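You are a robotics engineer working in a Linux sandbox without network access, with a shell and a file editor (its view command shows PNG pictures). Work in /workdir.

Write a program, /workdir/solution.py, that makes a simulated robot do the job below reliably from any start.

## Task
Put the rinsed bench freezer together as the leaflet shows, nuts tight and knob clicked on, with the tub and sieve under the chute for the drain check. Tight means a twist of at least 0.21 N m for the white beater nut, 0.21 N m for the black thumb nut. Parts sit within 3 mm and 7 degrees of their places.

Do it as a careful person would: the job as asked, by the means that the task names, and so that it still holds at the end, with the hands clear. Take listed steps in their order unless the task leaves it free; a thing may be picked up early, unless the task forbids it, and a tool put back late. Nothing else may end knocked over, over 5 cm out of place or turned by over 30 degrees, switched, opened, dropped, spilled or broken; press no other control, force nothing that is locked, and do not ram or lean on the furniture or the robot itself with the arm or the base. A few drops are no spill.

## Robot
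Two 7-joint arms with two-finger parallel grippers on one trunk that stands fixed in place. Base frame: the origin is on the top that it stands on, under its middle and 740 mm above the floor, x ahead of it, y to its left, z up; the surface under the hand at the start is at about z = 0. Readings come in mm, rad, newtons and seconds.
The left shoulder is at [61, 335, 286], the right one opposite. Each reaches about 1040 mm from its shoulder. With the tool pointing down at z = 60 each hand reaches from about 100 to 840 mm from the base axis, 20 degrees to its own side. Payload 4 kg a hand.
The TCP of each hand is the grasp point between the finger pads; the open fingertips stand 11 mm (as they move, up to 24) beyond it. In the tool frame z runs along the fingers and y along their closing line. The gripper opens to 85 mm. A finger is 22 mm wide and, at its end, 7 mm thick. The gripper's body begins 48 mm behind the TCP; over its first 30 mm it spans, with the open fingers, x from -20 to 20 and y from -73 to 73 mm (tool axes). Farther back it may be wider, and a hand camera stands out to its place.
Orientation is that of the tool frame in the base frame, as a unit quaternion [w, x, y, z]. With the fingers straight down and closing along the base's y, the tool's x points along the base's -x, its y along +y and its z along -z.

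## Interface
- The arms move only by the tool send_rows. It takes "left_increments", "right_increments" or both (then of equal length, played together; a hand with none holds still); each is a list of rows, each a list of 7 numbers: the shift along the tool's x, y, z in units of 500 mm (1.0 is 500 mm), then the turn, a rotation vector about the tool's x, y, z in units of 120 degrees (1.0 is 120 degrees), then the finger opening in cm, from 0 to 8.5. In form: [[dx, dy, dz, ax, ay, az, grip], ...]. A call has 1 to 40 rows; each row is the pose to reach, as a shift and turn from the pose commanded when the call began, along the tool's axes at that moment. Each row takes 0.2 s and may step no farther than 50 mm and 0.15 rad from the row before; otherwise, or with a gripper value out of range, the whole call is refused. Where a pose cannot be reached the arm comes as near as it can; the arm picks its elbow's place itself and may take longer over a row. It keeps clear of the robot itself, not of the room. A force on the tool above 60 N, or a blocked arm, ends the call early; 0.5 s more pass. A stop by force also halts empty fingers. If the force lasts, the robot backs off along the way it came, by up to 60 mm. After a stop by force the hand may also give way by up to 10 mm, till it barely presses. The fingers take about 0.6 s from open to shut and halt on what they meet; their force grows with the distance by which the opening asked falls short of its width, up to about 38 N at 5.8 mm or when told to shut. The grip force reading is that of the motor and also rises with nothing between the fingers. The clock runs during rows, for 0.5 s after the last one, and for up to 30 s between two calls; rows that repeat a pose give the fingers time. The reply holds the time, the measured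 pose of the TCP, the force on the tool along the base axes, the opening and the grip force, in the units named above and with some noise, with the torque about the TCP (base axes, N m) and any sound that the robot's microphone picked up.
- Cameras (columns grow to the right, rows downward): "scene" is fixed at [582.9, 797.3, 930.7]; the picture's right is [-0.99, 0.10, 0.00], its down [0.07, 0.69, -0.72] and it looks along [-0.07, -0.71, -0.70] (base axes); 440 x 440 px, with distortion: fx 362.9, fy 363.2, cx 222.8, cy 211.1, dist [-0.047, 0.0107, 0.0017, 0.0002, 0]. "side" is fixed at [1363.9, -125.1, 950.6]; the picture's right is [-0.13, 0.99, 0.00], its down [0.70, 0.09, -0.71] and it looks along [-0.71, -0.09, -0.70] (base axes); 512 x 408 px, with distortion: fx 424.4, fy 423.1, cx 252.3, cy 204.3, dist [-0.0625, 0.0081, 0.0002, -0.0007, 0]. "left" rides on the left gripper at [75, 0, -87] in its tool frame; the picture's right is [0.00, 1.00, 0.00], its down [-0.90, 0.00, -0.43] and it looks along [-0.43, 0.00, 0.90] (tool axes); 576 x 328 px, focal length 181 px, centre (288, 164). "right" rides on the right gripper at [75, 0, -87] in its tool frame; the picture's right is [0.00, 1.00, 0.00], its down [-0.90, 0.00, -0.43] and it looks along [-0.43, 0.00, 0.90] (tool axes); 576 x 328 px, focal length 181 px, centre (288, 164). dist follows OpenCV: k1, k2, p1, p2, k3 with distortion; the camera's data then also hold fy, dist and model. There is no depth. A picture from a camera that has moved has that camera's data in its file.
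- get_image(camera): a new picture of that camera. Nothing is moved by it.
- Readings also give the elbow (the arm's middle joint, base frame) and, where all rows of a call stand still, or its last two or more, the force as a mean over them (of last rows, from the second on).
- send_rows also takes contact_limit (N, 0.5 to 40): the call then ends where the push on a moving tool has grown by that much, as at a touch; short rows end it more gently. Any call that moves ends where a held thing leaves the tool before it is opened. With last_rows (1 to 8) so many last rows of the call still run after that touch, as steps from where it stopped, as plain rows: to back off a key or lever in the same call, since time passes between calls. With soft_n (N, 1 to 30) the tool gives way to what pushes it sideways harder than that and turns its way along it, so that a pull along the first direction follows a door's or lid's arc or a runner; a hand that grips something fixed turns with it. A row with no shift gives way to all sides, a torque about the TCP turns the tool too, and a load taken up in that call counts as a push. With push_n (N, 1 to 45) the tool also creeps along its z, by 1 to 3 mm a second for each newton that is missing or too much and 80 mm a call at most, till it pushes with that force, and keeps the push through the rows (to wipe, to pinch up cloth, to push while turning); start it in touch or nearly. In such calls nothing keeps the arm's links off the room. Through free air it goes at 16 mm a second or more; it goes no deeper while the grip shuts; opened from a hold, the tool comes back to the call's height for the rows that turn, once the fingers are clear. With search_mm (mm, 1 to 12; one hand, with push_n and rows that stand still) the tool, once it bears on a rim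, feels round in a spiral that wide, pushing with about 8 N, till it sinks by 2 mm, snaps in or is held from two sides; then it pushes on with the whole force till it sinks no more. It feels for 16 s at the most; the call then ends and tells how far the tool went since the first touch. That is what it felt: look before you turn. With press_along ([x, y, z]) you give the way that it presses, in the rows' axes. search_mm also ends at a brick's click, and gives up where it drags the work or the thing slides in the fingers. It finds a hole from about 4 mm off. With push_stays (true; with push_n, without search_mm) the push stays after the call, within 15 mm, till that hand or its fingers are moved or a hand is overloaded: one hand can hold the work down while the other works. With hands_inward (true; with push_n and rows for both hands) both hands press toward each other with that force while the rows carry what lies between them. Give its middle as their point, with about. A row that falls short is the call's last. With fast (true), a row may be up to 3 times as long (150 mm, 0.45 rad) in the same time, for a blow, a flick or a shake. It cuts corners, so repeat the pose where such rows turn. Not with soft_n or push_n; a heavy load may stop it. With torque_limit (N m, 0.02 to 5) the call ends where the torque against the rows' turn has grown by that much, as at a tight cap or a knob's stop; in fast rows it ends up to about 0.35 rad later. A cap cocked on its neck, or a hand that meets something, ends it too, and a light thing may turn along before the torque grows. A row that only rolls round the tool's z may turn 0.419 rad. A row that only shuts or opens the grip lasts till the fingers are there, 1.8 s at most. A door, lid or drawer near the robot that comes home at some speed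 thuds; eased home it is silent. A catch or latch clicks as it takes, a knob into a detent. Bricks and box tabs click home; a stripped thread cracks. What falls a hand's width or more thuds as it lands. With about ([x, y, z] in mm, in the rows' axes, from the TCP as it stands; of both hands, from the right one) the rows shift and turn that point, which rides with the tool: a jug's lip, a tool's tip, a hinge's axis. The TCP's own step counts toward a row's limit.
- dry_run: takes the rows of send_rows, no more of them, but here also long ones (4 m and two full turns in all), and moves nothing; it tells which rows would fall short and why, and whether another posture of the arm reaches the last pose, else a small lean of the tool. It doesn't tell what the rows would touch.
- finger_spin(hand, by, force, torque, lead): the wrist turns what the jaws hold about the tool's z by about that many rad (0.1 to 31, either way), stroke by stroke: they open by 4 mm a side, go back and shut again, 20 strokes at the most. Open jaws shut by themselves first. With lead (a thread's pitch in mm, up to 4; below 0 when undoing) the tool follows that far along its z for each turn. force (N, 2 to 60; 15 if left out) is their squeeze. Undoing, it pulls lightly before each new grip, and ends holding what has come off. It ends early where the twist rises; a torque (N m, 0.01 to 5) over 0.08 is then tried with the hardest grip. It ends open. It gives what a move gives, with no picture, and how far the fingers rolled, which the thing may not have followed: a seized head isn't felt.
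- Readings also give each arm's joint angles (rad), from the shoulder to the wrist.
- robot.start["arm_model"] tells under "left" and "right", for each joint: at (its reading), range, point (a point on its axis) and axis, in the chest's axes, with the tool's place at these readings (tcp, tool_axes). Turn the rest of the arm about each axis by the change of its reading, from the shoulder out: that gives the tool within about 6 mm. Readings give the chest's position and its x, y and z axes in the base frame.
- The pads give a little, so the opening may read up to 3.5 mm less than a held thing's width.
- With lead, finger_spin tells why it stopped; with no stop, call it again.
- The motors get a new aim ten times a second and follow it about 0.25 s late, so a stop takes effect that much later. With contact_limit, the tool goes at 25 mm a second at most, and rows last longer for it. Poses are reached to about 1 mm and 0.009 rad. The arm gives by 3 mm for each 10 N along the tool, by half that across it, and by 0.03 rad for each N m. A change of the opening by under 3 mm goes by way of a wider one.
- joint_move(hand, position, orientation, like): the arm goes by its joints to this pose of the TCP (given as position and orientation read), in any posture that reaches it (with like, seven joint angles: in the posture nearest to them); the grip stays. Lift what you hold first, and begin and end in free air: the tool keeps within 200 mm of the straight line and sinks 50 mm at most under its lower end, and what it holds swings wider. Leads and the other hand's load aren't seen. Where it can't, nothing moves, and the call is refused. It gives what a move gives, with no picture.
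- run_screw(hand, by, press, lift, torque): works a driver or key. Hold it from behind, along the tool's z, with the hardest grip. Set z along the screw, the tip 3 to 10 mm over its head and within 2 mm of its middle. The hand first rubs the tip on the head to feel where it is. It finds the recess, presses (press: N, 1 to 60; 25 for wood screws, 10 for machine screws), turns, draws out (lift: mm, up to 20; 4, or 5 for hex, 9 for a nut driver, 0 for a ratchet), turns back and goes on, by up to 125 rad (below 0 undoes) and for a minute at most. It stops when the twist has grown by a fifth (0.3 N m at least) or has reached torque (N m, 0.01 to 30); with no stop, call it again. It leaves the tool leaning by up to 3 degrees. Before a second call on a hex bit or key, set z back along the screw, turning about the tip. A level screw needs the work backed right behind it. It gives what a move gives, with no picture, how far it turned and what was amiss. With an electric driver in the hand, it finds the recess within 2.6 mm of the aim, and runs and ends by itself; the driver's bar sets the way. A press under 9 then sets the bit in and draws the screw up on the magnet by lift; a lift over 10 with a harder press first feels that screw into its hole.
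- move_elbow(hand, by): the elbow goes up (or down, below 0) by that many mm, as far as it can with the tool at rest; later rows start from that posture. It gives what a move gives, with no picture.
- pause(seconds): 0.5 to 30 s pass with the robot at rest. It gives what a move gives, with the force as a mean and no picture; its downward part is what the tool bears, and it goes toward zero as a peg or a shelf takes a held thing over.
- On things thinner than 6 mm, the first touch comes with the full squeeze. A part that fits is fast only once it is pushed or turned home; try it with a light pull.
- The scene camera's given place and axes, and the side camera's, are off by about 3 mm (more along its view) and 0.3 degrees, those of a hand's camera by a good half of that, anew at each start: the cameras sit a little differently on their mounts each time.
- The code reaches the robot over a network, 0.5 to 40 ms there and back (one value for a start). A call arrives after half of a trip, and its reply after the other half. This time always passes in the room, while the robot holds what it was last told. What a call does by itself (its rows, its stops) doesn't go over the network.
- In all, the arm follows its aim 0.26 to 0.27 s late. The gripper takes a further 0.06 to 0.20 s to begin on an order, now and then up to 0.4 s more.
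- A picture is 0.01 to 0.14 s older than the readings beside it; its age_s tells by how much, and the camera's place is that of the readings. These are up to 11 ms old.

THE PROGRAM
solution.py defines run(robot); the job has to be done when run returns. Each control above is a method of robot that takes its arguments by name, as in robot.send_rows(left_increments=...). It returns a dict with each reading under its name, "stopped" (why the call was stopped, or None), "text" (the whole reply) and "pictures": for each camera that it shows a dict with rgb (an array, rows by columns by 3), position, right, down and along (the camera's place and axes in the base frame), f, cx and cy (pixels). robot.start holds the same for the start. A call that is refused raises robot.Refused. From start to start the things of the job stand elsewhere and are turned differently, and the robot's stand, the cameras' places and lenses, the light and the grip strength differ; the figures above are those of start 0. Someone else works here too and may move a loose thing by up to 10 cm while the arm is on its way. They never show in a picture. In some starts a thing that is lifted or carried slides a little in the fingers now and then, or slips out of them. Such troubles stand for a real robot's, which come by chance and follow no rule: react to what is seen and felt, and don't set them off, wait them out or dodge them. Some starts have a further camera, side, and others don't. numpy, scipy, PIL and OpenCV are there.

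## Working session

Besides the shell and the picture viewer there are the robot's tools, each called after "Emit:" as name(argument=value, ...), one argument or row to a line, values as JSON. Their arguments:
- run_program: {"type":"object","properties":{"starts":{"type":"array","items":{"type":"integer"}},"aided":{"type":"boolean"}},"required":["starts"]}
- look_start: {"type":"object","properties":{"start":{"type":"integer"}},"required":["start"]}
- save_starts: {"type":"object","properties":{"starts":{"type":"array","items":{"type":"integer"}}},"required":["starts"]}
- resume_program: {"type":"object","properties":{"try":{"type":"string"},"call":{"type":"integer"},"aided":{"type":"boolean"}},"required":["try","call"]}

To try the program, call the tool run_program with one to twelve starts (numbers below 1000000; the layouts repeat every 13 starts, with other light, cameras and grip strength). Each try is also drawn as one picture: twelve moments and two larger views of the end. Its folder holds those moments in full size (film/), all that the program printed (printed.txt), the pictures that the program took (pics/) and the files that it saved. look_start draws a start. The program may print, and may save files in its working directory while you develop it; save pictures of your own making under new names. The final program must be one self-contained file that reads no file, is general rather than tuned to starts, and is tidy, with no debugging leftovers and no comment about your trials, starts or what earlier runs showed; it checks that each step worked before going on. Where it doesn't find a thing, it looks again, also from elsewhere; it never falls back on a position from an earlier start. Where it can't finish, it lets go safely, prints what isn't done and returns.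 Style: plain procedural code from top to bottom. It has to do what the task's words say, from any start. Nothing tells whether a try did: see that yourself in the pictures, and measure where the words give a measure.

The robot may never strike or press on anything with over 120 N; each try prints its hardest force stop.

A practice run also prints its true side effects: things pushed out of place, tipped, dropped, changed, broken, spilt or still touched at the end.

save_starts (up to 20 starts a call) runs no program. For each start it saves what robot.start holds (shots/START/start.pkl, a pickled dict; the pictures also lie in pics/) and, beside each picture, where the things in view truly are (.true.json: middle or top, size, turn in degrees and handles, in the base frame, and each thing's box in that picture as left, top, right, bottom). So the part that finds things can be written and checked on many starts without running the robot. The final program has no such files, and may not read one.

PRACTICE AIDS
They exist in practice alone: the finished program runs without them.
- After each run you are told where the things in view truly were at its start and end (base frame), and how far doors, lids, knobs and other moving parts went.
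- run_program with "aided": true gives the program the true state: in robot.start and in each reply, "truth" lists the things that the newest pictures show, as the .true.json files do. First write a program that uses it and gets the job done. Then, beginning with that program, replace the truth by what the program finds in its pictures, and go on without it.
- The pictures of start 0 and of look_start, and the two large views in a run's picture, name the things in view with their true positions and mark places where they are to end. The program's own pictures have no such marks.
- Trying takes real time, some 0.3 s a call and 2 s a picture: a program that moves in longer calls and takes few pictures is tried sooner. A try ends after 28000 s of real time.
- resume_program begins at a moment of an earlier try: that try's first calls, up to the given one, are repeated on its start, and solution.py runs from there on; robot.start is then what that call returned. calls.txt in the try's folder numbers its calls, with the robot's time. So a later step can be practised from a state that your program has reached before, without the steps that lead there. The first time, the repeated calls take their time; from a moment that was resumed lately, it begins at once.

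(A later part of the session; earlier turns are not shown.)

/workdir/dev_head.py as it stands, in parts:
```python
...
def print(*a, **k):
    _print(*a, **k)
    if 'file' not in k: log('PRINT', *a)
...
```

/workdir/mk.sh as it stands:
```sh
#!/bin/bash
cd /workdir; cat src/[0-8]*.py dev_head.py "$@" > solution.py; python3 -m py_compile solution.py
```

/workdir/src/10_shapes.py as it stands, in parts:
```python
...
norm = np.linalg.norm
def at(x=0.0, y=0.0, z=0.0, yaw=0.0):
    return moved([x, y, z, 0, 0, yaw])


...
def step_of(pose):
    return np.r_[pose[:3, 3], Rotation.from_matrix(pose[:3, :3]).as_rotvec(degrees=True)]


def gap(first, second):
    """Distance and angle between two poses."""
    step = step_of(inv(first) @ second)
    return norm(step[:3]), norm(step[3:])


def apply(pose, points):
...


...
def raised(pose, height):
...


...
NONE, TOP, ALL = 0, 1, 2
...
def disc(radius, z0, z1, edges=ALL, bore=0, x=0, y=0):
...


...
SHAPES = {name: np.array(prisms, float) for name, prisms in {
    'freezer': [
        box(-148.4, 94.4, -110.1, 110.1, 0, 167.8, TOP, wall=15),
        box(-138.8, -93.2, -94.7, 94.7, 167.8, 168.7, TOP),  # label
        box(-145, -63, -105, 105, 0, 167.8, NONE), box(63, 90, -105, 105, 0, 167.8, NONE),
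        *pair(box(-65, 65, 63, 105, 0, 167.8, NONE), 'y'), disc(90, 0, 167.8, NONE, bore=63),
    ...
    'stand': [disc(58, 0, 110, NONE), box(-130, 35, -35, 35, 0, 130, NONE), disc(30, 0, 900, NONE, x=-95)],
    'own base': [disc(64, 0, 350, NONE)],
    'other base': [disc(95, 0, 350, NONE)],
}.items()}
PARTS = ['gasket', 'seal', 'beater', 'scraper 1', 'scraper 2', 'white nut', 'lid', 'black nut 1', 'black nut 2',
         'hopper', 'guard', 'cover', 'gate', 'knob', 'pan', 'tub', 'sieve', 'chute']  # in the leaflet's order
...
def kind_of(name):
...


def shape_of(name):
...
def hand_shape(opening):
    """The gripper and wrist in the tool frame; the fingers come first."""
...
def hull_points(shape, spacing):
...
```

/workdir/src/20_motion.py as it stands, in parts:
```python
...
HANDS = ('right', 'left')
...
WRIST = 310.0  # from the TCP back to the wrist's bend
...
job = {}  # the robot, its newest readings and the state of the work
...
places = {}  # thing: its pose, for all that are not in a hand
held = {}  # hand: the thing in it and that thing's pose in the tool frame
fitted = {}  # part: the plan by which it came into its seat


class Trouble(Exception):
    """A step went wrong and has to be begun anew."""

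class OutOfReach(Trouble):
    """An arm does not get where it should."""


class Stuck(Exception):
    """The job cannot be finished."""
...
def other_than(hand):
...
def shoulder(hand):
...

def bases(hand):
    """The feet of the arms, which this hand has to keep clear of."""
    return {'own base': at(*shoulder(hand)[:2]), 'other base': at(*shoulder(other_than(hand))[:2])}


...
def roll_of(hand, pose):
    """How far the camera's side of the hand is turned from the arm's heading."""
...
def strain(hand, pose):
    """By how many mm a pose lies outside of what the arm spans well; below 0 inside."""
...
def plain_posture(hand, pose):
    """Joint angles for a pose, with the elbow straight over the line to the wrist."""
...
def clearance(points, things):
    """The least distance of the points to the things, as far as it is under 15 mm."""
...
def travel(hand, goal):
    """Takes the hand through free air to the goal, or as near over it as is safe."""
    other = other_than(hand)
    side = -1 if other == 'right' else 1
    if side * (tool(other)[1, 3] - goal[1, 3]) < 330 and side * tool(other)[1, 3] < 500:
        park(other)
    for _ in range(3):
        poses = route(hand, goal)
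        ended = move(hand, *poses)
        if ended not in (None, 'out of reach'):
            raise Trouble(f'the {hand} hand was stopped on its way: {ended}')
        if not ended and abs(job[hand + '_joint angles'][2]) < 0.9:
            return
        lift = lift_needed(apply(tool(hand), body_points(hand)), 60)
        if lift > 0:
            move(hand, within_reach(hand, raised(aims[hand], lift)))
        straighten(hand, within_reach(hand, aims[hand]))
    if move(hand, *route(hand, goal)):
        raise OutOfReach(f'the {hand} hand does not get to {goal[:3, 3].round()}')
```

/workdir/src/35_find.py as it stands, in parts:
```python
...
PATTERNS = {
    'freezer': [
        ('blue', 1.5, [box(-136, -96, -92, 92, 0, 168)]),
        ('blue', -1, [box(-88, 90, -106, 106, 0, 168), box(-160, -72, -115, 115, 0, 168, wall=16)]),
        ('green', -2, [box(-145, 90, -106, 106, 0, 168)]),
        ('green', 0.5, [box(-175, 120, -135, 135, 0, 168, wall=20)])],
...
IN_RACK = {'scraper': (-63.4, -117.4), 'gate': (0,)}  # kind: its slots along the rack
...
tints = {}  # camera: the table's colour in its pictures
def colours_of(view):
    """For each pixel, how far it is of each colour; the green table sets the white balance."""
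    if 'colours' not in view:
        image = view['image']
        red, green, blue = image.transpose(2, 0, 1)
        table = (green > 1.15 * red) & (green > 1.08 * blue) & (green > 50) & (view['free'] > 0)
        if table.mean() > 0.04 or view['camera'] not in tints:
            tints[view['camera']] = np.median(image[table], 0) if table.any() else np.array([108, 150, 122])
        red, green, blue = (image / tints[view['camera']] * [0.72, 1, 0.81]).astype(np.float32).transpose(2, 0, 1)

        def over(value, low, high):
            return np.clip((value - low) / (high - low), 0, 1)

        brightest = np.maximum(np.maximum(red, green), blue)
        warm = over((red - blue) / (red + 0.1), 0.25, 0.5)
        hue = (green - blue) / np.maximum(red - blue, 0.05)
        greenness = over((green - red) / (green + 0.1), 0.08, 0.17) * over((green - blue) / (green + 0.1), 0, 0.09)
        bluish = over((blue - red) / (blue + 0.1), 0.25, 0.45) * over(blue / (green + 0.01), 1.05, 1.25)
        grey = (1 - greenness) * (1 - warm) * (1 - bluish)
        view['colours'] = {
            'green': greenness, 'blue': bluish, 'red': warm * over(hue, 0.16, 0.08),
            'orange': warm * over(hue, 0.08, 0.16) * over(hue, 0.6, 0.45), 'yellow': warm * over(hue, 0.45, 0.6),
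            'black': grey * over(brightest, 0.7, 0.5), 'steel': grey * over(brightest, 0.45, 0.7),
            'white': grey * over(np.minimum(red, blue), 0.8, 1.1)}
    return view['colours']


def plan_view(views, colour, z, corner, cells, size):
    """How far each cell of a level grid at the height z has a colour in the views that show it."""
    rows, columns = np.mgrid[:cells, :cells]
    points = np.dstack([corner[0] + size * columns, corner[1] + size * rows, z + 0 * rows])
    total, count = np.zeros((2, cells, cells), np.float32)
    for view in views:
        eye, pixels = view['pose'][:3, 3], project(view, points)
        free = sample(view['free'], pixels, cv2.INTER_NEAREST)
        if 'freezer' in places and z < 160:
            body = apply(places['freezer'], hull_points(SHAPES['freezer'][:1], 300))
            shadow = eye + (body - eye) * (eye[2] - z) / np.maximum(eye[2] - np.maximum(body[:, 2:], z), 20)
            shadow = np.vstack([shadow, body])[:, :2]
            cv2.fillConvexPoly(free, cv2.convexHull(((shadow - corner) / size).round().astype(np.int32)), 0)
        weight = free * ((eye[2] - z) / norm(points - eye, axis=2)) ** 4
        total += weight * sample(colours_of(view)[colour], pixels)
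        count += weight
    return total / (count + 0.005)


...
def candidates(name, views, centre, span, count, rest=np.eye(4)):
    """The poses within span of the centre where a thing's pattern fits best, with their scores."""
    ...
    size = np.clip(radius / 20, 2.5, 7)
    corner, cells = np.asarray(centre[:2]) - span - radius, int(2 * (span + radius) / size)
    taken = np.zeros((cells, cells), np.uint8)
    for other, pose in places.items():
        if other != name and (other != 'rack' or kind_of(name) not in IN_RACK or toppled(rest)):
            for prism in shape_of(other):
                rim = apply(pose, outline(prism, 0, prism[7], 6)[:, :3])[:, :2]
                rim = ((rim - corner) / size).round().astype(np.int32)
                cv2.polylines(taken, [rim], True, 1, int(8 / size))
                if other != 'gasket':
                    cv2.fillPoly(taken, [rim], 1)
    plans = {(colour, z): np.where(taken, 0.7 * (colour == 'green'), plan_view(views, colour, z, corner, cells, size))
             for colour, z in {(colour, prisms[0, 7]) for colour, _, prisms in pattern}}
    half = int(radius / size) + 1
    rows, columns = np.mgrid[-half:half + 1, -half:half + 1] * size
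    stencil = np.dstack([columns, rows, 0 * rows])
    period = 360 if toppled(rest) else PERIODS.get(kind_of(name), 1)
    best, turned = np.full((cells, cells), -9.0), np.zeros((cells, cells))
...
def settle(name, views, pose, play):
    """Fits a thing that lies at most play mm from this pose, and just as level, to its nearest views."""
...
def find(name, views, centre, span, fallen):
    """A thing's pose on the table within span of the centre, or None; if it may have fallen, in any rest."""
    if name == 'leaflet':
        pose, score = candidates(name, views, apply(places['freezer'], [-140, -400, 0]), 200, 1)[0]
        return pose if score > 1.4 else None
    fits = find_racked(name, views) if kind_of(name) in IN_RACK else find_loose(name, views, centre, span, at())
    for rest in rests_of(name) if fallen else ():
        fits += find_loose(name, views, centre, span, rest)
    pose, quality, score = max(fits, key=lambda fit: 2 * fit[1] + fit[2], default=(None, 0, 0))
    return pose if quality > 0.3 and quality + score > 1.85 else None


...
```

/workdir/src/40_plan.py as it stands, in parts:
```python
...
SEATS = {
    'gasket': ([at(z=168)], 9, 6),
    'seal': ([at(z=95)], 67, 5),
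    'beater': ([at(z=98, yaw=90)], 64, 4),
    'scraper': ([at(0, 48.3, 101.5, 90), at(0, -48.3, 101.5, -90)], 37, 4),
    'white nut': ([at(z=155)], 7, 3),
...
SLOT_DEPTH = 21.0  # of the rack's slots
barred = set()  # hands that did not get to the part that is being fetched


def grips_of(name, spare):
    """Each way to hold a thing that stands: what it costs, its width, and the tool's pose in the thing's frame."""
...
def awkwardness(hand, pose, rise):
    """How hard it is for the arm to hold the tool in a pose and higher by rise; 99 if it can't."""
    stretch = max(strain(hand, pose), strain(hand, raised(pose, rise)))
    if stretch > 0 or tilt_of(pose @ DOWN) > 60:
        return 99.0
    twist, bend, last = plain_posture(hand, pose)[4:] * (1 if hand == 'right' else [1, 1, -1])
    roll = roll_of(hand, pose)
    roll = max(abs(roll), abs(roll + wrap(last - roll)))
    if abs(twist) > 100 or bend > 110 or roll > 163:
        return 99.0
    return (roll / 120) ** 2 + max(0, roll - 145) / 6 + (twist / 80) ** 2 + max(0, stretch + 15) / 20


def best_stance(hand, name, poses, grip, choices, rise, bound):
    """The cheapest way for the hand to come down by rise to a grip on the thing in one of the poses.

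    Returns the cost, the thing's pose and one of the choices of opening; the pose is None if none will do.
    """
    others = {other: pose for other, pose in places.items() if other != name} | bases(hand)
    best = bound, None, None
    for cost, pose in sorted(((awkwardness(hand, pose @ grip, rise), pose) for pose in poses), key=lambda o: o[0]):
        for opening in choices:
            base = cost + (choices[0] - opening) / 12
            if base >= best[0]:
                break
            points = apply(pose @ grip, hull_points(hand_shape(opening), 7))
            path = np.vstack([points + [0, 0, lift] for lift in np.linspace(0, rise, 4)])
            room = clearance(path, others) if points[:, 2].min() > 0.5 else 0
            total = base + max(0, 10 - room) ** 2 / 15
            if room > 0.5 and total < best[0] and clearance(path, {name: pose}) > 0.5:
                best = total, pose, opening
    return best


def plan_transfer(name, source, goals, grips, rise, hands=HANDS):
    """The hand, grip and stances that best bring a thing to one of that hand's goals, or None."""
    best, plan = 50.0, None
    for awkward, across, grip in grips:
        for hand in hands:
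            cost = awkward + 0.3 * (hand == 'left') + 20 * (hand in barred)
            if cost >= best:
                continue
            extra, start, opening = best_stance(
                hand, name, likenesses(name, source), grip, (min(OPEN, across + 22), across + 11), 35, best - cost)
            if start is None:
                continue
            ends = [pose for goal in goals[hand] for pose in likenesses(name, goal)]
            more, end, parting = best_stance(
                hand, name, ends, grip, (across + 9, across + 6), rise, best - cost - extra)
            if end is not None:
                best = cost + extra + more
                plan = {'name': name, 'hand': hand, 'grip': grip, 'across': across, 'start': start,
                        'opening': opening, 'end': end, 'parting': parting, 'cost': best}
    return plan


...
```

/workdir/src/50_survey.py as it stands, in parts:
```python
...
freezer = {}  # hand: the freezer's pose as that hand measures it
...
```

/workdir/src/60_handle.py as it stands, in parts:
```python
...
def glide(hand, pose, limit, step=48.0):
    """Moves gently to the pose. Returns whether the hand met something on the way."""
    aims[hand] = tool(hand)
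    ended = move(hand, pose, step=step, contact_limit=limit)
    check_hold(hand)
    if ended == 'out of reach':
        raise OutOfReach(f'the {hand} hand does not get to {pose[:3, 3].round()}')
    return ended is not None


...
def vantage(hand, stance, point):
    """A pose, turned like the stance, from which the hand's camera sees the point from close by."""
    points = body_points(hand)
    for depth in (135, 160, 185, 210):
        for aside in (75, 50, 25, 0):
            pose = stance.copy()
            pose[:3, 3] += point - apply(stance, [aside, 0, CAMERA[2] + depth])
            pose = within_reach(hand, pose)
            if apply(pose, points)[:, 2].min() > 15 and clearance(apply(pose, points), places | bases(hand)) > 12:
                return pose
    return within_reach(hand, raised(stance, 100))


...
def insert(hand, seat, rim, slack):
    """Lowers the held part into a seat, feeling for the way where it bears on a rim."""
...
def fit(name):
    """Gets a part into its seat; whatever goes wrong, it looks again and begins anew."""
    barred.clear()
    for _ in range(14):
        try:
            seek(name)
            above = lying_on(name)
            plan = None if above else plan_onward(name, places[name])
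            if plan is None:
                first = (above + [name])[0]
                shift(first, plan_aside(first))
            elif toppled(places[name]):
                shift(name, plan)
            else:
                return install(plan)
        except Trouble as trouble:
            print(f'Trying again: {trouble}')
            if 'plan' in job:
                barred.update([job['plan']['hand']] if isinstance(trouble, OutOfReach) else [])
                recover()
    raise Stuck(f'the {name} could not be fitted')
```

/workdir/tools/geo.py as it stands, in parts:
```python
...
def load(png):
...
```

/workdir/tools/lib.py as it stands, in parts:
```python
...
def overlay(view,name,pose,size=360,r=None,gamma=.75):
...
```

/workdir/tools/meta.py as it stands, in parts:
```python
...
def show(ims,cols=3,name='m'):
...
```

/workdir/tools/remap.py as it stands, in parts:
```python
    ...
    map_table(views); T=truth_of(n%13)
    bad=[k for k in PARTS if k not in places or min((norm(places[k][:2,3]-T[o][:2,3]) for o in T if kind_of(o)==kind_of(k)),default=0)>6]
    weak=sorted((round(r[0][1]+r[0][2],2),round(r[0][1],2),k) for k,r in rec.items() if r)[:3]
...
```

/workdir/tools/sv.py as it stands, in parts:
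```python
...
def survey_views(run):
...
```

```bash
cd /workdir && cat > /tmp/d.py <<'EOF'
import sys; sys.path.insert(0,'/workdir/tools')
from sv import *
job.update(pickle.load(open(f'/workdir/shots/5/start.pkl','rb')))
f=sorted(glob.glob(f'/workdir/runs/015_start18/state_*.pkl'),key=lambda f:int(f.split('_')[-1][:-4]))[-2]
s=pickle.load(open(f,'rb')); s.pop('missed',0)
for k,v in s.items(): globals()[k].update(v)
print({k:step_of(v)[[0,1,5]].round() for k,v in places.items() if k not in fitted})
name='chute'; src=places[name]
for cost,across,grip in grips_of(name,True):
    for hand in HANDS:
        e,st,op=best_stance(hand,name,[src],grip,(across+22,across+11),35,50)
        g=freezer[hand]@raised(SEATS[name][0][0],4)
        e2,st2,op2=best_stance(hand,name,[g],grip,(across+9,across+6),21,50)
        print(hand,cost,grip[:3,2].round(2),'src',round(awkwardness(hand,src@grip,35),1),round(e,1),'seat',round(awkwardness(hand,g@grip,35),1),round(e2,1)) if st is not None or st2 is not None else 0
EOF
python3 /tmp/d.py; python3 tools/ev.py 015_start18 470 520 'PICK' 
cat > /tmp/e.py <<'EOF'
import sys; sys.path.insert(0,'/workdir/tools')
from sv import *
import collections
R=collections.defaultdict(list)
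for d in sys.argv[1:]:
    s,views=survey_views(d); places.clear(); tints.clear(); places.update(s['places'])
    if 'white nut' not in places: places['white nut']=at(616,-293)
    for name in PARTS:
        if kind_of(name) in IN_RACK or name=='black nut 2': continue
        p=places.pop(name); fits=[settle(name,views,pose,6)+(sc,) for pose,sc in candidates(name,views,places['freezer'][:3,3],700,6)]; places[name]=p
        for k,(pose,q,sc) in enumerate(fits):
            R[name].append((norm(pose[:2,3]-p[:2,3])<8,k,round(q,2),round(float(sc),2),norm(pose[:2,3]-p[:2,3]),d))
pickle.dump(dict(R),open(f'/tmp/R{len(sys.argv)}.pkl','wb'))
EOF
(python3 /tmp/e.py 015_start2 015_start4 015_start6 015_start8 015_start9 015_start10 015_start11 & python3 /tmp/e.py 015_start12 015_start14 015_start16 015_start18 015_start20 014_start0; wait); python3 - <<'EOF'
import pickle
A=pickle.load(open('/tmp/R8.pkl','rb'));B=pickle.load(open('/tmp/R7.pkl','rb'))
for k in A:
    v=A[k]+B[k]; t=sorted([(round(2*q+s,2),q,s,r) for ok,r,q,s,_,d in v if ok and q>.3]); f=sorted([(round(2*q+s,2),q,s) for ok,r,q,s,dist,d in v if dist>30],reverse=True)
    print(k,len(t),'true',t[:2],'maxrank',max(x[3] for x in t),'false',f[:3])
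EOF
```

```text
{'stand': array([0., 0., 0.]), 'freezer': array([ 356., -250.,    0.]), 'leaflet': array([ 210., -642.,    0.]), 'rack': array([ 598., -560.,   92.]), 'chute': array([ 171., -212., -108.])}
right 2.0 [ 0.    0.34 -0.94] src 99.0 50 seat 0.0 1.0
right 3.0 [ 0.    0.5  -0.87] src 99.0 50 seat 0.0 0.6
right 4.0 [ 0.    0.64 -0.77] src 99.0 50 seat 0.0 0.1
[478 701s] PICK chute left lean 20 rolls -108 90 open 68 55 [171. -212.2 0.] -> [135.8 -80.2 0.]
[503 758s] PICK chute right lean 20 rolls -33 -8 open 68 55 [136.5 -80. 0.] -> [503.3 -250.1 71.]
gasket 13 true [(2.89, 0.75, 1.39, 0), (3.27, 0.77, 1.73, 0)] maxrank 0 false [(1.34, 0.57, 0.2), (1.11, 0.45, 0.21), (0.76, 0.27, 0.22)]
seal 42 true [(1.22, 0.34, 0.54, 3), (1.23, 0.34, 0.55, 2)] maxrank 5 false [(2.52, 0.95, 0.62), (2.36, 0.94, 0.48), (1.75, 0.45, 0.85)]
beater 13 true [(2.62, 0.5, 1.62, 0), (3.07, 0.74, 1.59, 0)] maxrank 0 false [(1.87, 0.51, 0.85), (1.75, 0.45, 0.85), (1.67, 0.49, 0.69)]
white nut 12 true [(2.91, 0.64, 1.63, 0), (3.07, 0.74, 1.59, 0)] maxrank 0 false [(2.53, 0.66, 1.21), (2.39, 0.57, 1.25), (1.89, 0.34, 1.21)]
lid 13 true [(2.66, 0.49, 1.68, 0), (2.72, 0.55, 1.62, 0)] maxrank 0 false [(1.91, 0.36, 1.19), (1.66, 0.21, 1.24), (1.62, 0.22, 1.18)]
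black nut 1 13 true [(2.52, 0.56, 1.4, 0), (2.82, 0.69, 1.44, 0)] maxrank 0 false [(2.0, 0.59, 0.82), (1.93, 0.49, 0.95), (1.71, 0.42, 0.87)]
hopper 13 true [(2.67, 0.72, 1.23, 0), (2.95, 0.65, 1.65, 0)] maxrank 0 false [(1.62, 0.25, 1.12), (1.58, 0.23, 1.12), (1.57, 0.2, 1.17)]
guard 13 true [(3.36, 0.73, 1.9, 0), (3.49, 0.82, 1.85, 0)] maxrank 0 false [(1.8, 0.25, 1.3), (1.72, 0.2, 1.32), (1.69, 0.2, 1.29)]
cover 58 true [(1.57, 0.36, 0.85, 2), (1.61, 0.32, 0.97, 2)] maxrank 5 false [(0.91, 0.0, 0.91), (0.9, 0.0, 0.9), (0.89, 0.0, 0.89)]
knob 28 true [(1.18, 0.35, 0.48, 4), (1.29, 0.32, 0.65, 1)] maxrank 5 false [(2.11, 0.79, 0.53), (0.84, 0.22, 0.4), (0.81, 0.2, 0.41)]
pan 13 true [(2.51, 0.36, 1.79, 0), (2.61, 0.41, 1.79, 0)] maxrank 0 false [(1.36, 0.23, 0.9), (1.31, 0.24, 0.83), (1.22, 0.17, 0.88)]
tub 13 true [(3.03, 0.6, 1.83, 0), (3.2, 0.69, 1.82, 0)] maxrank 0 false [(1.66, 0.18, 1.3), (1.46, 0.16, 1.14), (1.44, 0.17, 1.1)]
sieve 13 true [(3.29, 0.68, 1.93, 0), (3.32, 0.7, 1.92, 0)] maxrank 0 false [(2.26, 0.42, 1.42), (2.14, 0.38, 1.38), (2.09, 0.37, 1.35)]
chute 13 true [(3.02, 0.6, 1.82, 0), (3.1, 0.66, 1.78, 0)] maxrank 0 false [(1.67, 0.21, 1.25), (1.58, 0.21, 1.16), (1.54, 0.21, 1.12)]
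```

```bash
cd /workdir && cat >> /tmp/d.py <<'EOF'
print()
for cost,across,grip in grips_of(name,True):
    for hand in HANDS:
        P=src@grip; a=awkwardness(hand,P,35)
        pts=apply(P,hull_points(hand_shape(across+11),7))
        c={k:round(clearance(pts,{k:v}),1) for k,v in (places|bases(hand)).items() if clearance(pts,{k:v})<15}
        if a<99 or 'freezer' not in c: print(hand,cost,P[:3,2].round(2),round(a,1),round(strain(hand,P)),plain_posture(hand,P)[4:].round(),round(roll_of(hand,P)),c)
EOF
python3 /tmp/d.py | tail -n +6; python3 - <<'EOF'
import pickle
A=pickle.load(open('/tmp/R8.pkl','rb'));B=pickle.load(open('/tmp/R7.pkl','rb'))
print([x for x in A['white nut']+B['white nut'] if x[2]>.3 and x[3]>1 and not x[0]], [x for x in B['white nut'] if x[5]=='015_start12'])
EOF
```

```text
left 0.0 [-0. -0. -1.] 0.3 -170 [ -0.  47. -61.] 61 {'freezer': np.float64(-40.6), 'chute': np.float64(2.2), 'other base': np.float64(-7.4)}
left 0.0 [-0. -0. -1.] 1.0 -170 [ -0.  47. 119.] -119 {'freezer': np.float64(-15.6), 'chute': np.float64(2.2), 'other base': np.float64(-7.4)}
left 1.0 [-0.16  0.05 -0.98] 0.2 -140 [-10.  57. -50.] 56 {'freezer': np.float64(-40.5), 'chute': np.float64(3.1), 'gasket': np.float64(6.8), 'lid': np.float64(1.0), 'other base': np.float64(-0.3)}
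left 1.0 [ 0.16 -0.05 -0.98] 0.9 -195 [ 14.  40. 103.] -114 {'freezer': np.float64(-1.9), 'chute': np.float64(1.4), 'other base': np.float64(-15.3)}
left 1.0 [ 0.16 -0.05 -0.98] 0.4 -195 [ 14.  40. -77.] 66 {'freezer': np.float64(-36.2), 'chute': np.float64(1.4), 'other base': np.float64(-15.3)}
left 1.0 [-0.16  0.05 -0.98] 1.2 -140 [-10.  57. 130.] -124 {'freezer': np.float64(-31.0), 'chute': np.float64(3.1), 'other base': np.float64(-0.3)}
left 2.0 [-0.32  0.11 -0.94] 0.2 -109 [-17.  68. -43.] 51 {'freezer': np.float64(-40.5), 'chute': np.float64(3.2), 'gasket': np.float64(-2.6), 'beater': np.float64(0.1), 'lid': np.float64(5.5), 'cover': np.float64(11.1), 'other base': np.float64(8.3)}
right 2.0 [ 0.32 -0.11 -0.94] 99.0 103 [53. 24. 21.] 72 {'chute': np.float64(1.6), 'own base': np.float64(11.8)}
left 2.0 [ 0.32 -0.11 -0.94] 1.0 -216 [33. 37. 82.] -108 {'chute': np.float64(1.6), 'other base': np.float64(-19.2)}
left 2.0 [ 0.32 -0.11 -0.94] 0.8 -216 [ 33.  37. -98.] 72 {'freezer': np.float64(-20.0), 'chute': np.float64(1.6), 'other base': np.float64(-19.2)}
left 2.0 [-0.32  0.11 -0.94] 1.3 -109 [-17.  68. 137.] -129 {'freezer': np.float64(-41.0), 'chute': np.float64(3.2), 'cover': np.float64(11.1), 'other base': np.float64(8.3)}
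right 3.0 [-0.47  0.16 -0.87] 0.5 -10 [-31.  32.  -2.] -33 {'freezer': np.float64(-40.2), 'chute': np.float64(3.2), 'gasket': np.float64(3.2), 'beater': np.float64(-0.5), 'scraper 2': np.float64(14.5), 'lid': np.float64(-1.3), 'hopper': np.float64(-2.2), 'cover': np.float64(-1.1)}
left 3.0 [-0.47  0.16 -0.87] 0.2 -76 [-22.  80. -40.] 48 {'freezer': np.float64(-40.2), 'chute': np.float64(3.2), 'gasket': np.float64(3.2), 'beater': np.float64(-0.5), 'scraper 2': np.float64(14.5), 'lid': np.float64(-1.3), 'hopper': np.float64(-2.2), 'cover': np.float64(-1.1)}
right 3.0 [ 0.47 -0.16 -0.87] 99.0 84 [56. 30. -1.] 56 {'chute': np.float64(2.6), 'own base': np.float64(11.5)}
left 3.0 [ 0.47 -0.16 -0.87] 1.1 -230 [51. 39. 60.] -103 {'chute': np.float64(2.6), 'other base': np.float64(-19.5)}
left 3.0 [ 0.47 -0.16 -0.87] 1.4 -230 [  51.   39. -120.] 77 {'freezer': np.float64(-0.9), 'chute': np.float64(2.6), 'other base': np.float64(-19.5)}
left 3.0 [-0.47  0.16 -0.87] 1.4 -76 [-22.  80. 140.] -132 {'freezer': np.float64(-40.7), 'chute': np.float64(3.2), 'gasket': np.float64(12.4), 'lid': np.float64(-1.3), 'hopper': np.float64(-2.2), 'cover': np.float64(-1.1)}
right 4.0 [-0.61  0.2  -0.77] 0.2 -51 [-26.  43.  -2.] -28 {'freezer': np.float64(-40.2), 'chute': np.float64(3.1), 'gasket': np.float64(0.2), 'seal': np.float64(2.7), 'beater': np.float64(-3.2), 'scraper 2': np.float64(7.3), 'white nut': np.float64(9.4), 'lid': np.float64(-1.5), 'hopper': np.float64(10.8), 'cover': np.float64(4.6)}
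left 4.0 [-0.61  0.2  -0.77] 0.3 -43 [-27.  93. -39.] 45 {'freezer': np.float64(-40.2), 'chute': np.float64(3.1), 'gasket': np.float64(0.2), 'seal': np.float64(2.7), 'beater': np.float64(-3.2), 'scraper 2': np.float64(7.3), 'white nut': np.float64(9.4), 'lid': np.float64(-1.5), 'hopper': np.float64(10.8), 'cover': np.float64(4.6)}
right 4.0 [ 0.61 -0.2  -0.77] 99.0 54 [ 55.  34. -13.] 45 {'chute': np.float64(4.4), 'own base': np.float64(11.4)}
left 4.0 [ 0.61 -0.2  -0.77] 1.3 -222 [65. 45. 43.] -97 {'chute': np.float64(4.4), 'other base': np.float64(-19.6)}
right 4.0 [ 0.61 -0.2  -0.77] 99.0 54 [ 55.  34. 167.] -135 {'chute': np.float64(4.4), 'own base': np.float64(11.4)}
left 4.0 [ 0.61 -0.2  -0.77] 2.0 -222 [  65.   45. -137.] 83 {'chute': np.float64(4.4), 'other base': np.float64(-19.6)}
left 4.0 [-0.61  0.2  -0.77] 1.5 -43 [-27.  93. 141.] -135 {'freezer': np.float64(-40.7), 'chute': np.float64(3.1), 'gasket': np.float64(0.2), 'white nut': np.float64(9.4), 'lid': np.float64(-1.5), 'hopper': np.float64(10.8), 'cover': np.float64(4.6)}
[(np.False_, 2, 0.57, 1.25, np.float64(631.4853187569656), '015_start2'), (np.False_, 5, 0.66, 1.21, np.float64(652.8534878308373), '015_start2'), (np.False_, 4, 0.34, 1.21, np.float64(849.9878032318759), '015_start6')] [(np.False_, 0, 0.2, 1.26, np.float64(789.5152913275906), '015_start12'), (np.False_, 1, 0.2, 1.24, np.float64(825.1147933710495), '015_start12'), (np.False_, 2, 0.0, 1.2, np.float64(613.4142119728891), '015_start12'), (np.False_, 3, 0.0, 1.2, np.float64(646.7382354073311), '015_start12'), (np.False_, 4, 0.0, 1.2, np.float64(634.2662543987362), '015_start12'), (np.False_, 5, 0.0, 1.2, np.float64(705.2850486242652), '015_start12')]
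```

```bash
cd /workdir && cat ex7c.py | head -30; cut -c1-200 runs/022_start4/printed.txt | head -30; cut -c1-200 runs/021_start4/printed.txt | head -24
```

```text
def tr(hand, name):
    r = call('get_image', camera=hand)
    return [(t['centre'], t['yaw'], t['tilt'], t['foot_top_z']) for t in r.get('truth', []) if NAMES.get(t['name']) == kind_of(name)]
def zof(hand): return (tool(hand) @ held[hand][1])[2, 3]
def run(robot):
    job.update(robot.start, robot=robot)
    T = true_places(robot.start['truth'])
    survey(); places.update(T); places['leaflet'] = at(235, -650, 0, 0); places['knob'] = at(538, 203)
    hand, end = pick('gasket'); hover(hand, end, 181); lower(hand, end, 166); release(hand, 8)
    hand, end = pick('lid'); hover(hand, end, 204); lower(hand, end, 170)
    if zof(hand) > 183: search(hand); lower(hand, end, 170)
    release(hand, 10); save_state('lid')
    for name, top, low, expect, spare in (('hopper', 206, 170, 190, 10), ('guard', 250, 190, 222, 5), ('cover', 252, 225, 245, 10), ('gate', 175, 70, 120, 5), ('knob', 204, 165, 200, 10),
                                     ('pan', 22, 0, 8, 8), ('tub', 32, 0, 11, 10), ('sieve', 68, 20, 45, 10), ('chute', 88, 45, 70, 10)):
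        got = pick(name)
        if got is None: continue
        hand, end = got; hover(hand, end, top); log('  truth', tr(hand, name)); lower(hand, end, low); log('  truth', tr(hand, name))
        if zof(hand) > expect: keep(name + ' stuck', hand); search(hand); lower(hand, end, low)
        if name == 'knob':
            r = call('send_rows', **increments(hand, [aims[hand]] * 8), push_n=20); aims[hand] = tool(hand); log('  push', extra(r), *state(hand, name))
        release(hand, spare); save_state(name)
        if name == 'gate': GOALS['knob'] = (at(113, 0, places['gate'][2, 3] + 88), places['gate'][2, 3] + 100)
    travel(hand, within_reach(hand, freezer[hand] @ at(260, 0, 200, 0) @ DOWN)); keep('final', hand)
head 20 roll 0 columns r=70..270 step 20
   0  x123.  x123.  x123.  x123.  x123.  x23.   x23.   x3.    o.     o.     o.    
  10  x123.  x123.  x123.  x23.   x23.   o.     o.     o.     o      o      o     
left hand would fall short: row 2, 3 (row 2: joint 4 at its end (1 is at the shoulder); short by 54.0 mm and 0.0 rad; no clear posture reaches the last pose from here; it does with the tool turned by 
  20  x123.  x23.   x23.   o.     o.     o      o      o      o      o      o     
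  30  x23.   o.     o.     o      o      o      o      o      o      o      o     
  40  o.     o      o      o      o      o      o      o      o      o      o     
head 20 roll 90 columns r=70..270 step 20
   0  x123.  x123.  x123.  x123.  x123.  x23.   x23.   x23.   o.     o.     o.    
  10  B123.  B123.  B123.  x23.   x23.   x3.    o.     o.     o      o      o     
  20  B123.  B123.  B23.   o.     o.     o      o      o      o      o      o     
  30  B123.  B123.  o.     o      o      o      o      o      o      o      o     
  40  B123.  B123   o      o      o      o      o      o      o      o      o     
head 20 roll 170 columns r=70..270 step 20
   0  x123.  x123.  x123.  x123.  B123.  x23.   x23.   x23.   x3.    o.     o.    
  10  B123.  B123.  B123.  x23.   x23.   x3.    o.     o.     o      o      o     
  20  B123.  B123.  x23.   x3.    o.     o      o      o      o      o      o     
  30  B123.  B23.   o.     o      o      o      o      o      o      o      o     
  40  B23.   o      o      o      o      o      o      o      o      o      o     
Traceback (most recent call last):
  File "solution.py", line 1415, in run
    travel(hand, at(*shoulder(hand)[:2],200,head)@at(300)@DOWN)
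    ~~~~~~^^^^^^^^^^^^^^^^^^^^^^^^^^^^^^^^^^^^^^^^^^^^^^^^^^^^^
  File "solution.py", line 426, in travel
    raise Trouble(f'the {hand} hand does not get to {goal[:3, 3].round()}')
<run_path>.Trouble: the left hand does not get to [  8.  34. 200.]
roll 0 columns x=-120..160 step 40
{'stopped': None, 'text': "right hand would fall short: row 1, 2, 3 (row 1: the arm would meet the robot's body; short by 94.0 mm and 0.244 rad; no clear posture reaches the last pose from here; it do
  40   B   B   B   B   B   B   o   o 
  80   o   o   o   o   o   o   o   o 
 120   o   o   o   o   o   o   o   o 
 160   o   o   o   o   o   o   o   o 
{'stopped': None, 'text': 'right hand would fall short: row 1, 2, 3 (row 1: the arm would meet the other arm; short by 72.0 mm and 0.14 rad; another posture of the arm reaches the last pose)', 'pictur
 200   o   o   o   A   A   A   A   o 
 240   o   A   A   A   A   A   A   o 
 280   A   A   A   A   A   A   A   A 
roll 90 columns x=-120..160 step 40
  40   B   B   B   B   B   o   o   o 
  80   B   B   B   B   B   o   o   o 
 120   o   o   o   o   o   o   o   o 
 160   o   o   o   o   o   o   o   o 
 200   o   o   o   o   A   A   o   o 
 240   o   o   A   A   A   A   A   A 
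 280   A   A   A   A   A   A   A   A 
roll -90 columns x=-120..160 step 40
  40   B   B   B   B   B   o   o   o 
  80   B   B   B   B   B   o   o   o 
 120   B   o   o   o   o   o   o   o 
 160   o   o   o   o   o   o   o   o 
 200   o   o   o   o   A   A   o   o 
```

```bash
cd /workdir && python3 - <<'EOF'
p='src/10_shapes.py'; s=open(p).read()
s=s.replace("""    'own base': [disc(64, 0, 350, NONE)],
    'other base': [disc(95, 0, 350, NONE)],
""","""    'arm foot': [disc(64, 0, 350, NONE)],
""")
open(p,'w').write(s)
p='src/20_motion.py'; s=open(p).read()
s=s.replace('''class OutOfReach(Trouble):
    """An arm does not get where it should."""


''','')
s=s.replace('''def bases(hand):
    """The feet of the arms, which this hand has to keep clear of."""
    return {'own base': at(*shoulder(hand)[:2]), 'other base': at(*shoulder(other_than(hand))[:2])}
''','''def obstacles():
    """All that the hands have to keep clear of."""
    return places | {f'arm foot {k + 1}': at(*shoulder(hand)[:2]) for k, hand in enumerate(HANDS)}


def fall_short(hand, pose):
    barred.append((hand, pose))
    raise Trouble(f'the {hand} hand does not get to {pose[:3, 3].round()}')
''')
s=s.replace("        raise OutOfReach(f'the {hand} hand does not get to {goal[:3, 3].round()}')","        fall_short(hand, goal)")
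s=s.replace("fitted = {}  # part: the plan by which it came into its seat\n","fitted = {}  # part: the plan by which it came into its seat\nbarred = []  # hands and poses at which an arm has fallen short\n")
open(p,'w').write(s)
p='src/40_plan.py'; s=open(p).read()
s=s.replace("barred = set()  # hands that did not get to the part that is being fetched\n","")
s=s.replace(" + 20 * (hand in barred)","")
s=s.replace("others = {other: pose for other, pose in places.items() if other != name} | bases(hand)","others = {other: pose for other, pose in obstacles().items() if other != name}")
old=s[s.index("    if abs(twist) > 100 or"):s.index("def best_stance")]
s=s.replace(old,'''    apart = norm(apply(pose, [[0, 0, -50], [0, 0, -WRIST]])[:, :2] - shoulder(other_than(hand))[:2], axis=1).min()
    if abs(twist) > 100 or bend > 110 or roll > 163 or apart < 143:
        return 99.0
    failures = sum(hand == tried and np.all(np.less(gap(pose, there), (200, 25))) for tried, there in barred)
    return ((roll / 120) ** 2 + max(0, roll - 145) / 6 + (twist / 80) ** 2 + max(0, stretch + 15) / 20
            + max(0, 180 - apart) / 10 + 15 * failures)


''')
open(p,'w').write(s)
p='src/60_handle.py'; s=open(p).read()
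s=s.replace("        raise OutOfReach(f'the {hand} hand does not get to {pose[:3, 3].round()}')","        fall_short(hand, pose)")
s=s.replace("""                barred.update([job['plan']['hand']] if isinstance(trouble, OutOfReach) else [])
""","")
s=s.replace("""            if apply(pose, points)[:, 2].min() > 15 and clearance(apply(pose, points), places | bases(hand)) > 12:
""","""            room = min(apply(pose, points)[:, 2].min(), clearance(apply(pose, points), obstacles()))
            if room > 12 and awkwardness(hand, pose, 0) < 15:
""")
open(p,'w').write(s)
p='src/35_find.py'; s=open(p).read()
s=s.replace("""                cv2.polylines(taken, [rim], True, 1, int(8 / size))
""","""                if prism[7] > 5.5:
                    cv2.polylines(taken, [rim], True, 1, int(8 / size))
""")
open(p,'w').write(s)
EOF
cat > /tmp/d.py <<'EOF'
import sys; sys.path.insert(0,'/workdir/tools')
from sv import *
ims=[]
for d in ('015_start2','015_start12'):
    s,views=survey_views(d); places.clear(); tints.clear(); places.update(s['places']); places.pop('white nut',0)
    for pose,sc in candidates('white nut',views,places['freezer'][:3,3],700,7):
        p,q=settle('white nut',views,pose,6); print(d,p[:2,3].round(),round(float(sc),2),round(q,2))
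        v=min(views,key=lambda v:norm(v['pose'][:3,3]-p[:3,3]))
        if len(ims)<8 and (q>.3 or d=='015_start12'): ims.append(overlay(v,'white nut',p,200,50))
show(ims,4)
EOF
python3 /tmp/d.py
```

```text
015_start2 [ 611. -498.] 1.9 0.66
015_start2 [ 92. 294.] 1.25 0.14
015_start2 [  79. -837.] 1.25 0.57
015_start2 [ 93. 343.] 1.23 0.16
015_start2 [466. 402.] 1.22 0.13
015_start2 [  56. -842.] 1.21 0.66
015_start2 [  14. -653.] 1.2 0.0
015_start12 [ 615. -293.] 1.54 0.78
015_start12 [ 92. 298.] 1.26 0.2
015_start12 [ 91. 343.] 1.24 0.2
015_start12 [  67. -567.] 1.2 0.0
015_start12 [  74. -647.] 1.2 0.0
015_start12 [  72. -619.] 1.2 0.0
015_start12 [  84. -757.] 1.2 0.0
```

View /workdir/view/m.png

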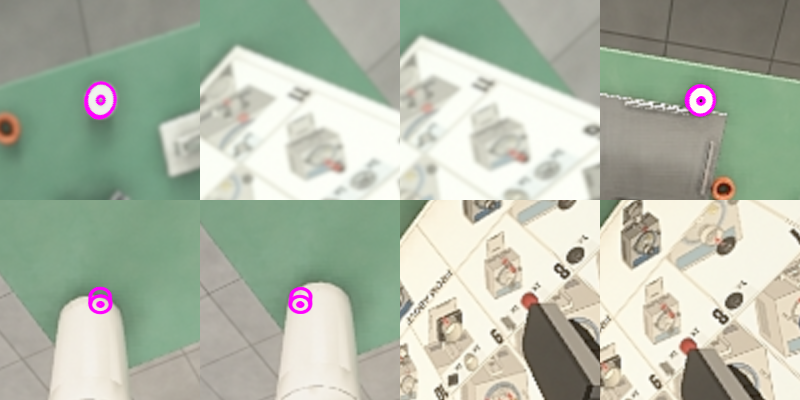

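```bash
cd /workdir && python3 - <<'EOF'
p='src/35_find.py'; s=open(p).read()
old=s[s.index("        if 'freezer' in places and z < 160:"):s.index("        weight = free *")]
s=s.replace(old,'''        for body in bodies:
            shadow = eye + (body - eye) * (eye[2] - z) / np.maximum(eye[2] - np.maximum(body[:, 2:], z), 20)
            shadow = np.vstack([shadow, body])[:, :2]
            cv2.fillConvexPoly(free, cv2.convexHull(((shadow - corner) / size).round().astype(np.int32)), 0)
''')
s=s.replace('''    for view in views:
        eye, pixels = view''','''    screens = {'freezer': SHAPES['freezer'][:1], 'leaflet': SHAPES['leaflet'], 'arm foot': SHAPES['arm foot']}
    bodies = [apply(pose, hull_points(screens[kind_of(name)], 300))
              for name, pose in obstacles().items() if kind_of(name) in screens and z < 160]
    for view in views:
        eye, pixels = view''')
open(p,'w').write(s)
EOF
sed -i "s/bad=\[k for k in PARTS if k not in places or min/bad=[k for k in PARTS if k not in places or 'black' not in k and min/" tools/remap.py
(python3 tools/remap.py 015_start2 015_start4 015_start6 015_start8 015_start9 015_start10 015_start11 > /tmp/a.txt 2>&1 & python3 tools/remap.py 015_start12 015_start14 015_start16 015_start18 015_start20 014_start0 > /tmp/b.txt 2>&1; wait); cat /tmp/a.txt /tmp/b.txt
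```

```text
== 015_start2 bad [] weak [(2.16, 0.36, 'pan'), (2.17, 0.47, 'gate'), (2.17, 0.49, 'lid')] sieve: [aside r0 c1 [290.  24.]]r0 c1 (8s) | chute: [aside r0 c0 [448. 155.]]r20 c3 (4s)
== 015_start4 bad [] weak [(2.27, 0.74, 'black nut 2'), (2.34, 0.8, 'knob'), (2.42, 0.85, 'hopper')] black nut 1: [aside l30 c4 [268. 311.]]r0 c0 (3s) | black nut 2: [aside l30 c5 [-32. 151.]]r0 c0 | guard: [aside l40 c5 [268. 301.]]r0 c5 (8s) | knob: [aside l40 c6 [248. 301.]]r0 c0 (3s)
== 015_start6 bad [] weak [(2.22, 0.62, 'black nut 2'), (2.28, 0.72, 'hopper'), (2.29, 0.62, 'scraper 2')] 
== 015_start8 bad [] weak [(2.18, 0.6, 'lid'), (2.19, 0.57, 'pan'), (2.22, 0.76, 'black nut 1')] 
== 015_start9 bad [] weak [(2.1, 0.62, 'black nut 2'), (2.28, 0.6, 'gate'), (2.33, 0.73, 'black nut 1')] 
== 015_start10 bad [] weak [(1.96, 0.65, 'black nut 2'), (2.14, 0.75, 'gasket'), (2.2, 0.41, 'pan')] 
== 015_start11 bad [] weak [(2.29, 0.84, 'beater'), (2.31, 0.68, 'black nut 2'), (2.37, 0.66, 'scraper 2')] gasket: [beater aside r0 c0 [ 526. -810.]]r0 c5 | chute: [aside l20 c5 [207. -38.]]r20 c3 (9s)
== 015_start12 bad [] weak [(1.95, 0.72, 'hopper'), (2.3, 0.7, 'black nut 2'), (2.32, 0.69, 'scraper 2')] seal:r0 c9
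== 015_start14 bad [] weak [(1.89, 0.61, 'black nut 2'), (1.96, 0.56, 'black nut 1'), (2.28, 0.66, 'lid')] gasket: [beater aside r10 c1 [ 495. -571.]]r0 c5
== 015_start16 bad [] weak [(2.12, 0.5, 'beater'), (2.17, 0.55, 'lid'), (2.27, 0.43, 'pan')] gasket: [beater aside r0 c0 [ 546. -810.]]r0 c5 (3s) | sieve: [aside r0 c1 [320.   0.]]r0 c1 (8s)
== 015_start18 bad [] weak [(2.15, 0.59, 'gate'), (2.22, 0.7, 'black nut 1'), (2.23, 0.68, 'black nut 2')] gasket: [beater aside r0 c0 [ 506. -490.]]r0 c5 | chute: [aside l20 c7 [150. -63.]]r20 c3 (9s)
== 015_start20 bad [] weak [(2.27, 0.69, 'black nut 2'), (2.29, 0.66, 'lid'), (2.36, 0.67, 'gate')] black nut 2: [aside l0 c0 [475. 200.]]r0 c0
== 014_start0 bad [] weak [(2.09, 0.65, 'black nut 2'), (2.13, 0.69, 'black nut 1'), (2.22, 0.63, 'lid')] black nut 1: [aside l30 c4 [183. 166.]]r0 c0 (3s)
```

```bash
cd /workdir && cat > /tmp/d.py <<'EOF'
import sys; sys.path.insert(0,'/workdir/tools')
from sv import *
ims=[]; job.update(pickle.load(open(f'/workdir/shots/2/start.pkl','rb')))
for d,name in (('015_start14','black nut 1'),('015_start14','black nut 2'),('015_start10','black nut 2'),('015_start12','hopper')):
    s,views=survey_views(d); places.clear(); tints.clear(); places.update(s['places']); p=places.pop(name)
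    v=min(views,key=lambda v:norm(v['pose'][:3,3]-p[:3,3])); c=p[:2,3]-60; z=shape_of(name)[:,7].max()
    ims.append(overlay(v,name,p,240,30))
    ims.append(cv2.resize((np.dstack([plan_view(views,k,z,c,48,2.5) for k in (PATTERNS[kind_of(name)][0][0],'green','steel')])*255).astype(np.uint8),(240,240),interpolation=0))
show(ims,4)
EOF
python3 /tmp/d.py
```

```text
(no output)
```

View /workdir/view/m.png

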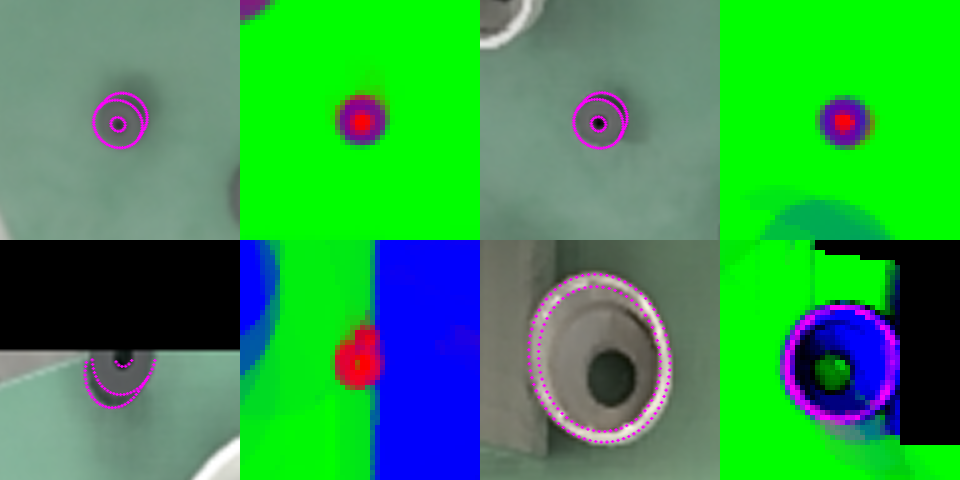

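```bash
cd /workdir && sed -i "s/'black': grey \* over(brightest, 0.7, 0.5)/'black': grey * over(brightest, 0.8, 0.58)/; s/quality + score > 1.85/quality + score > 1.8/" src/35_find.py && sed -i "s/^for d in sys.argv\[1:\]:/job.update(pickle.load(open('\/workdir\/shots\/2\/start.pkl','rb')))\nfor d in sys.argv[1:]:/" /tmp/e.py && (python3 /tmp/e.py 015_start2 015_start4 015_start6 015_start8 015_start9 015_start10 015_start11 & python3 /tmp/e.py 015_start12 015_start14 015_start16 015_start18 015_start20 014_start0; wait); python3 - <<'EOF'
import pickle
A=pickle.load(open('/tmp/R8.pkl','rb'));B=pickle.load(open('/tmp/R7.pkl','rb'))
for k in A:
    v=A[k]+B[k]; t=sorted([(round(q+s,2),q,s) for ok,r,q,s,_,d in v if ok and r==0]); f=sorted([(round(q+s,2),q,s,d[9:]) for ok,r,q,s,dist,d in v if dist>30 and q>.3],reverse=True)
    print(k,len(t),'true',t[:2],'false',f[:2])
EOF
```

```text
gasket 13 true [(2.14, 0.75, 1.39), (2.46, 0.85, 1.61)] false [(0.77, 0.57, 0.2, '20'), (0.66, 0.45, 0.21, '2')]
seal 13 true [(2.29, 0.54, 1.75), (2.36, 0.58, 1.78)] false [(1.57, 0.95, 0.62, '20'), (1.42, 0.92, 0.5, '12')]
beater 12 true [(2.12, 0.5, 1.62), (2.33, 0.74, 1.59)] false [(1.55, 0.6, 0.95, '11'), (1.29, 0.34, 0.95, '20')]
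white nut 13 true [(2.28, 0.64, 1.64), (2.32, 0.78, 1.54)] false [(1.55, 0.32, 1.23, '4')]
lid 13 true [(2.19, 0.55, 1.64), (2.2, 0.49, 1.71)] false [(1.62, 0.36, 1.26, '6'), (1.59, 0.33, 1.26, '6')]
black nut 1 13 true [(2.18, 0.56, 1.62), (2.29, 0.69, 1.6)] false [(1.51, 0.39, 1.12, '12'), (1.45, 0.31, 1.14, '12')]
hopper 13 true [(1.95, 0.72, 1.23), (2.28, 0.72, 1.56)] false [(1.5, 0.34, 1.16, '4')]
guard 13 true [(2.63, 0.73, 1.9), (2.67, 0.82, 1.85)] false []
cover 13 true [(2.51, 0.81, 1.7), (2.53, 0.86, 1.67)] false [(1.43, 0.33, 1.1, '12'), (1.42, 0.32, 1.1, '12')]
knob 13 true [(2.33, 0.8, 1.53), (2.36, 0.68, 1.68)] false [(1.36, 0.88, 0.48, '20'), (1.32, 0.79, 0.53, '14')]
pan 13 true [(2.17, 0.36, 1.81), (2.21, 0.41, 1.8)] false []
tub 13 true [(2.43, 0.6, 1.83), (2.51, 0.69, 1.82)] false []
sieve 13 true [(2.67, 0.74, 1.93), (2.69, 0.7, 1.99)] false []
chute 13 true [(2.38, 0.73, 1.65), (2.42, 0.6, 1.82)] false []
```

```bash
cd /workdir && ./mk.sh
```

```text
(no output)
```

Emit:
run_program(
  starts=[10],
  aided=true,
)

```text
start 10: the program ran to its end; ended at 1286 s after 436 calls; force stops 0; side effects: none; picture: runs/023_start10/film.png
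truly, at the start (base frame, mm): shaft seal middle [526.0, -362.0, 6.0], turned 150.0 degrees; lid gasket middle [318.0, -411.0, 5.0], turned 90.0 degrees; small beater middle [490.0, -469.0, 26.0], turned 141.0 degrees; scraper middle [587.0, -621.0, 41.0], turned 90.0 degrees; scraper middle [587.0, -567.0, 41.0], turned 90.0 degrees; barrel lid middle [398.0, -708.0, 12.0], turned 120.0 degrees; feed hopper middle [272.0, -41.0, 29.0], turned -134.0 degrees; finger guard middle [381.0, 142.0, 11.0], turned 89.0 degrees; hopper cover middle [293.0, 256.0, 13.0], turned -27.0 degrees; outlet gate middle [586.0, -504.0, 58.0], turned 90.0 degrees; drip pan middle [563.0, -100.0, 10.0], turned 82.0 degrees; drain tub middle [548.0, 50.0, 27.0], turned 93.0 degrees; small sieve middle [415.0, 7.0, 18.0], turned 85.0 degrees; outlet chute middle [506.0, 148.0, 14.0], turned 4.0 degrees; white beater nut middle [629.0, -229.0, 9.0], turned -160.0 degrees; black thumb nut middle [280.0, 80.0, 9.0], turned -60.0 degrees
truly, at the end (base frame, mm): shaft seal middle [355.0, -250.0, 101.0], turned -144.0 degrees; lid gasket middle [356.0, -250.0, 173.0], turned 104.0 degrees; small beater middle [355.0, -250.0, 124.0], turned -89.0 degrees; scraper middle [357.0, -298.0, 135.0], turned -89.0 degrees; scraper middle [354.0, -202.0, 135.0], turned 91.0 degrees; barrel lid middle [355.0, -250.0, 190.0], turned 90.0 degrees; feed hopper middle [320.0, -249.0, 215.0], turned -179.0 degrees; finger guard middle [320.0, -249.0, 229.0], turned 47.0 degrees; hopper cover middle [319.0, -250.0, 251.0], turned -87.0 degrees; outlet gate middle [468.0, -250.0, 140.0], turned -90.0 degrees; drip pan middle [548.0, -250.0, 14.0], turned 0.0 degrees; drain tub middle [548.0, -250.0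, 35.0], turned 64.0 degrees; small sieve middle [548.0, -214.0, 53.0], turned 90.0 degrees; outlet chute middle [502.0, -250.0, 85.0], turned 90.0 degrees; white beater nut middle [355.0, -250.0, 159.0], turned -136.0 degrees; black thumb nut middle [375.0, -159.0, 193.0], turned -89.0 degrees
The freezer is put together.
```

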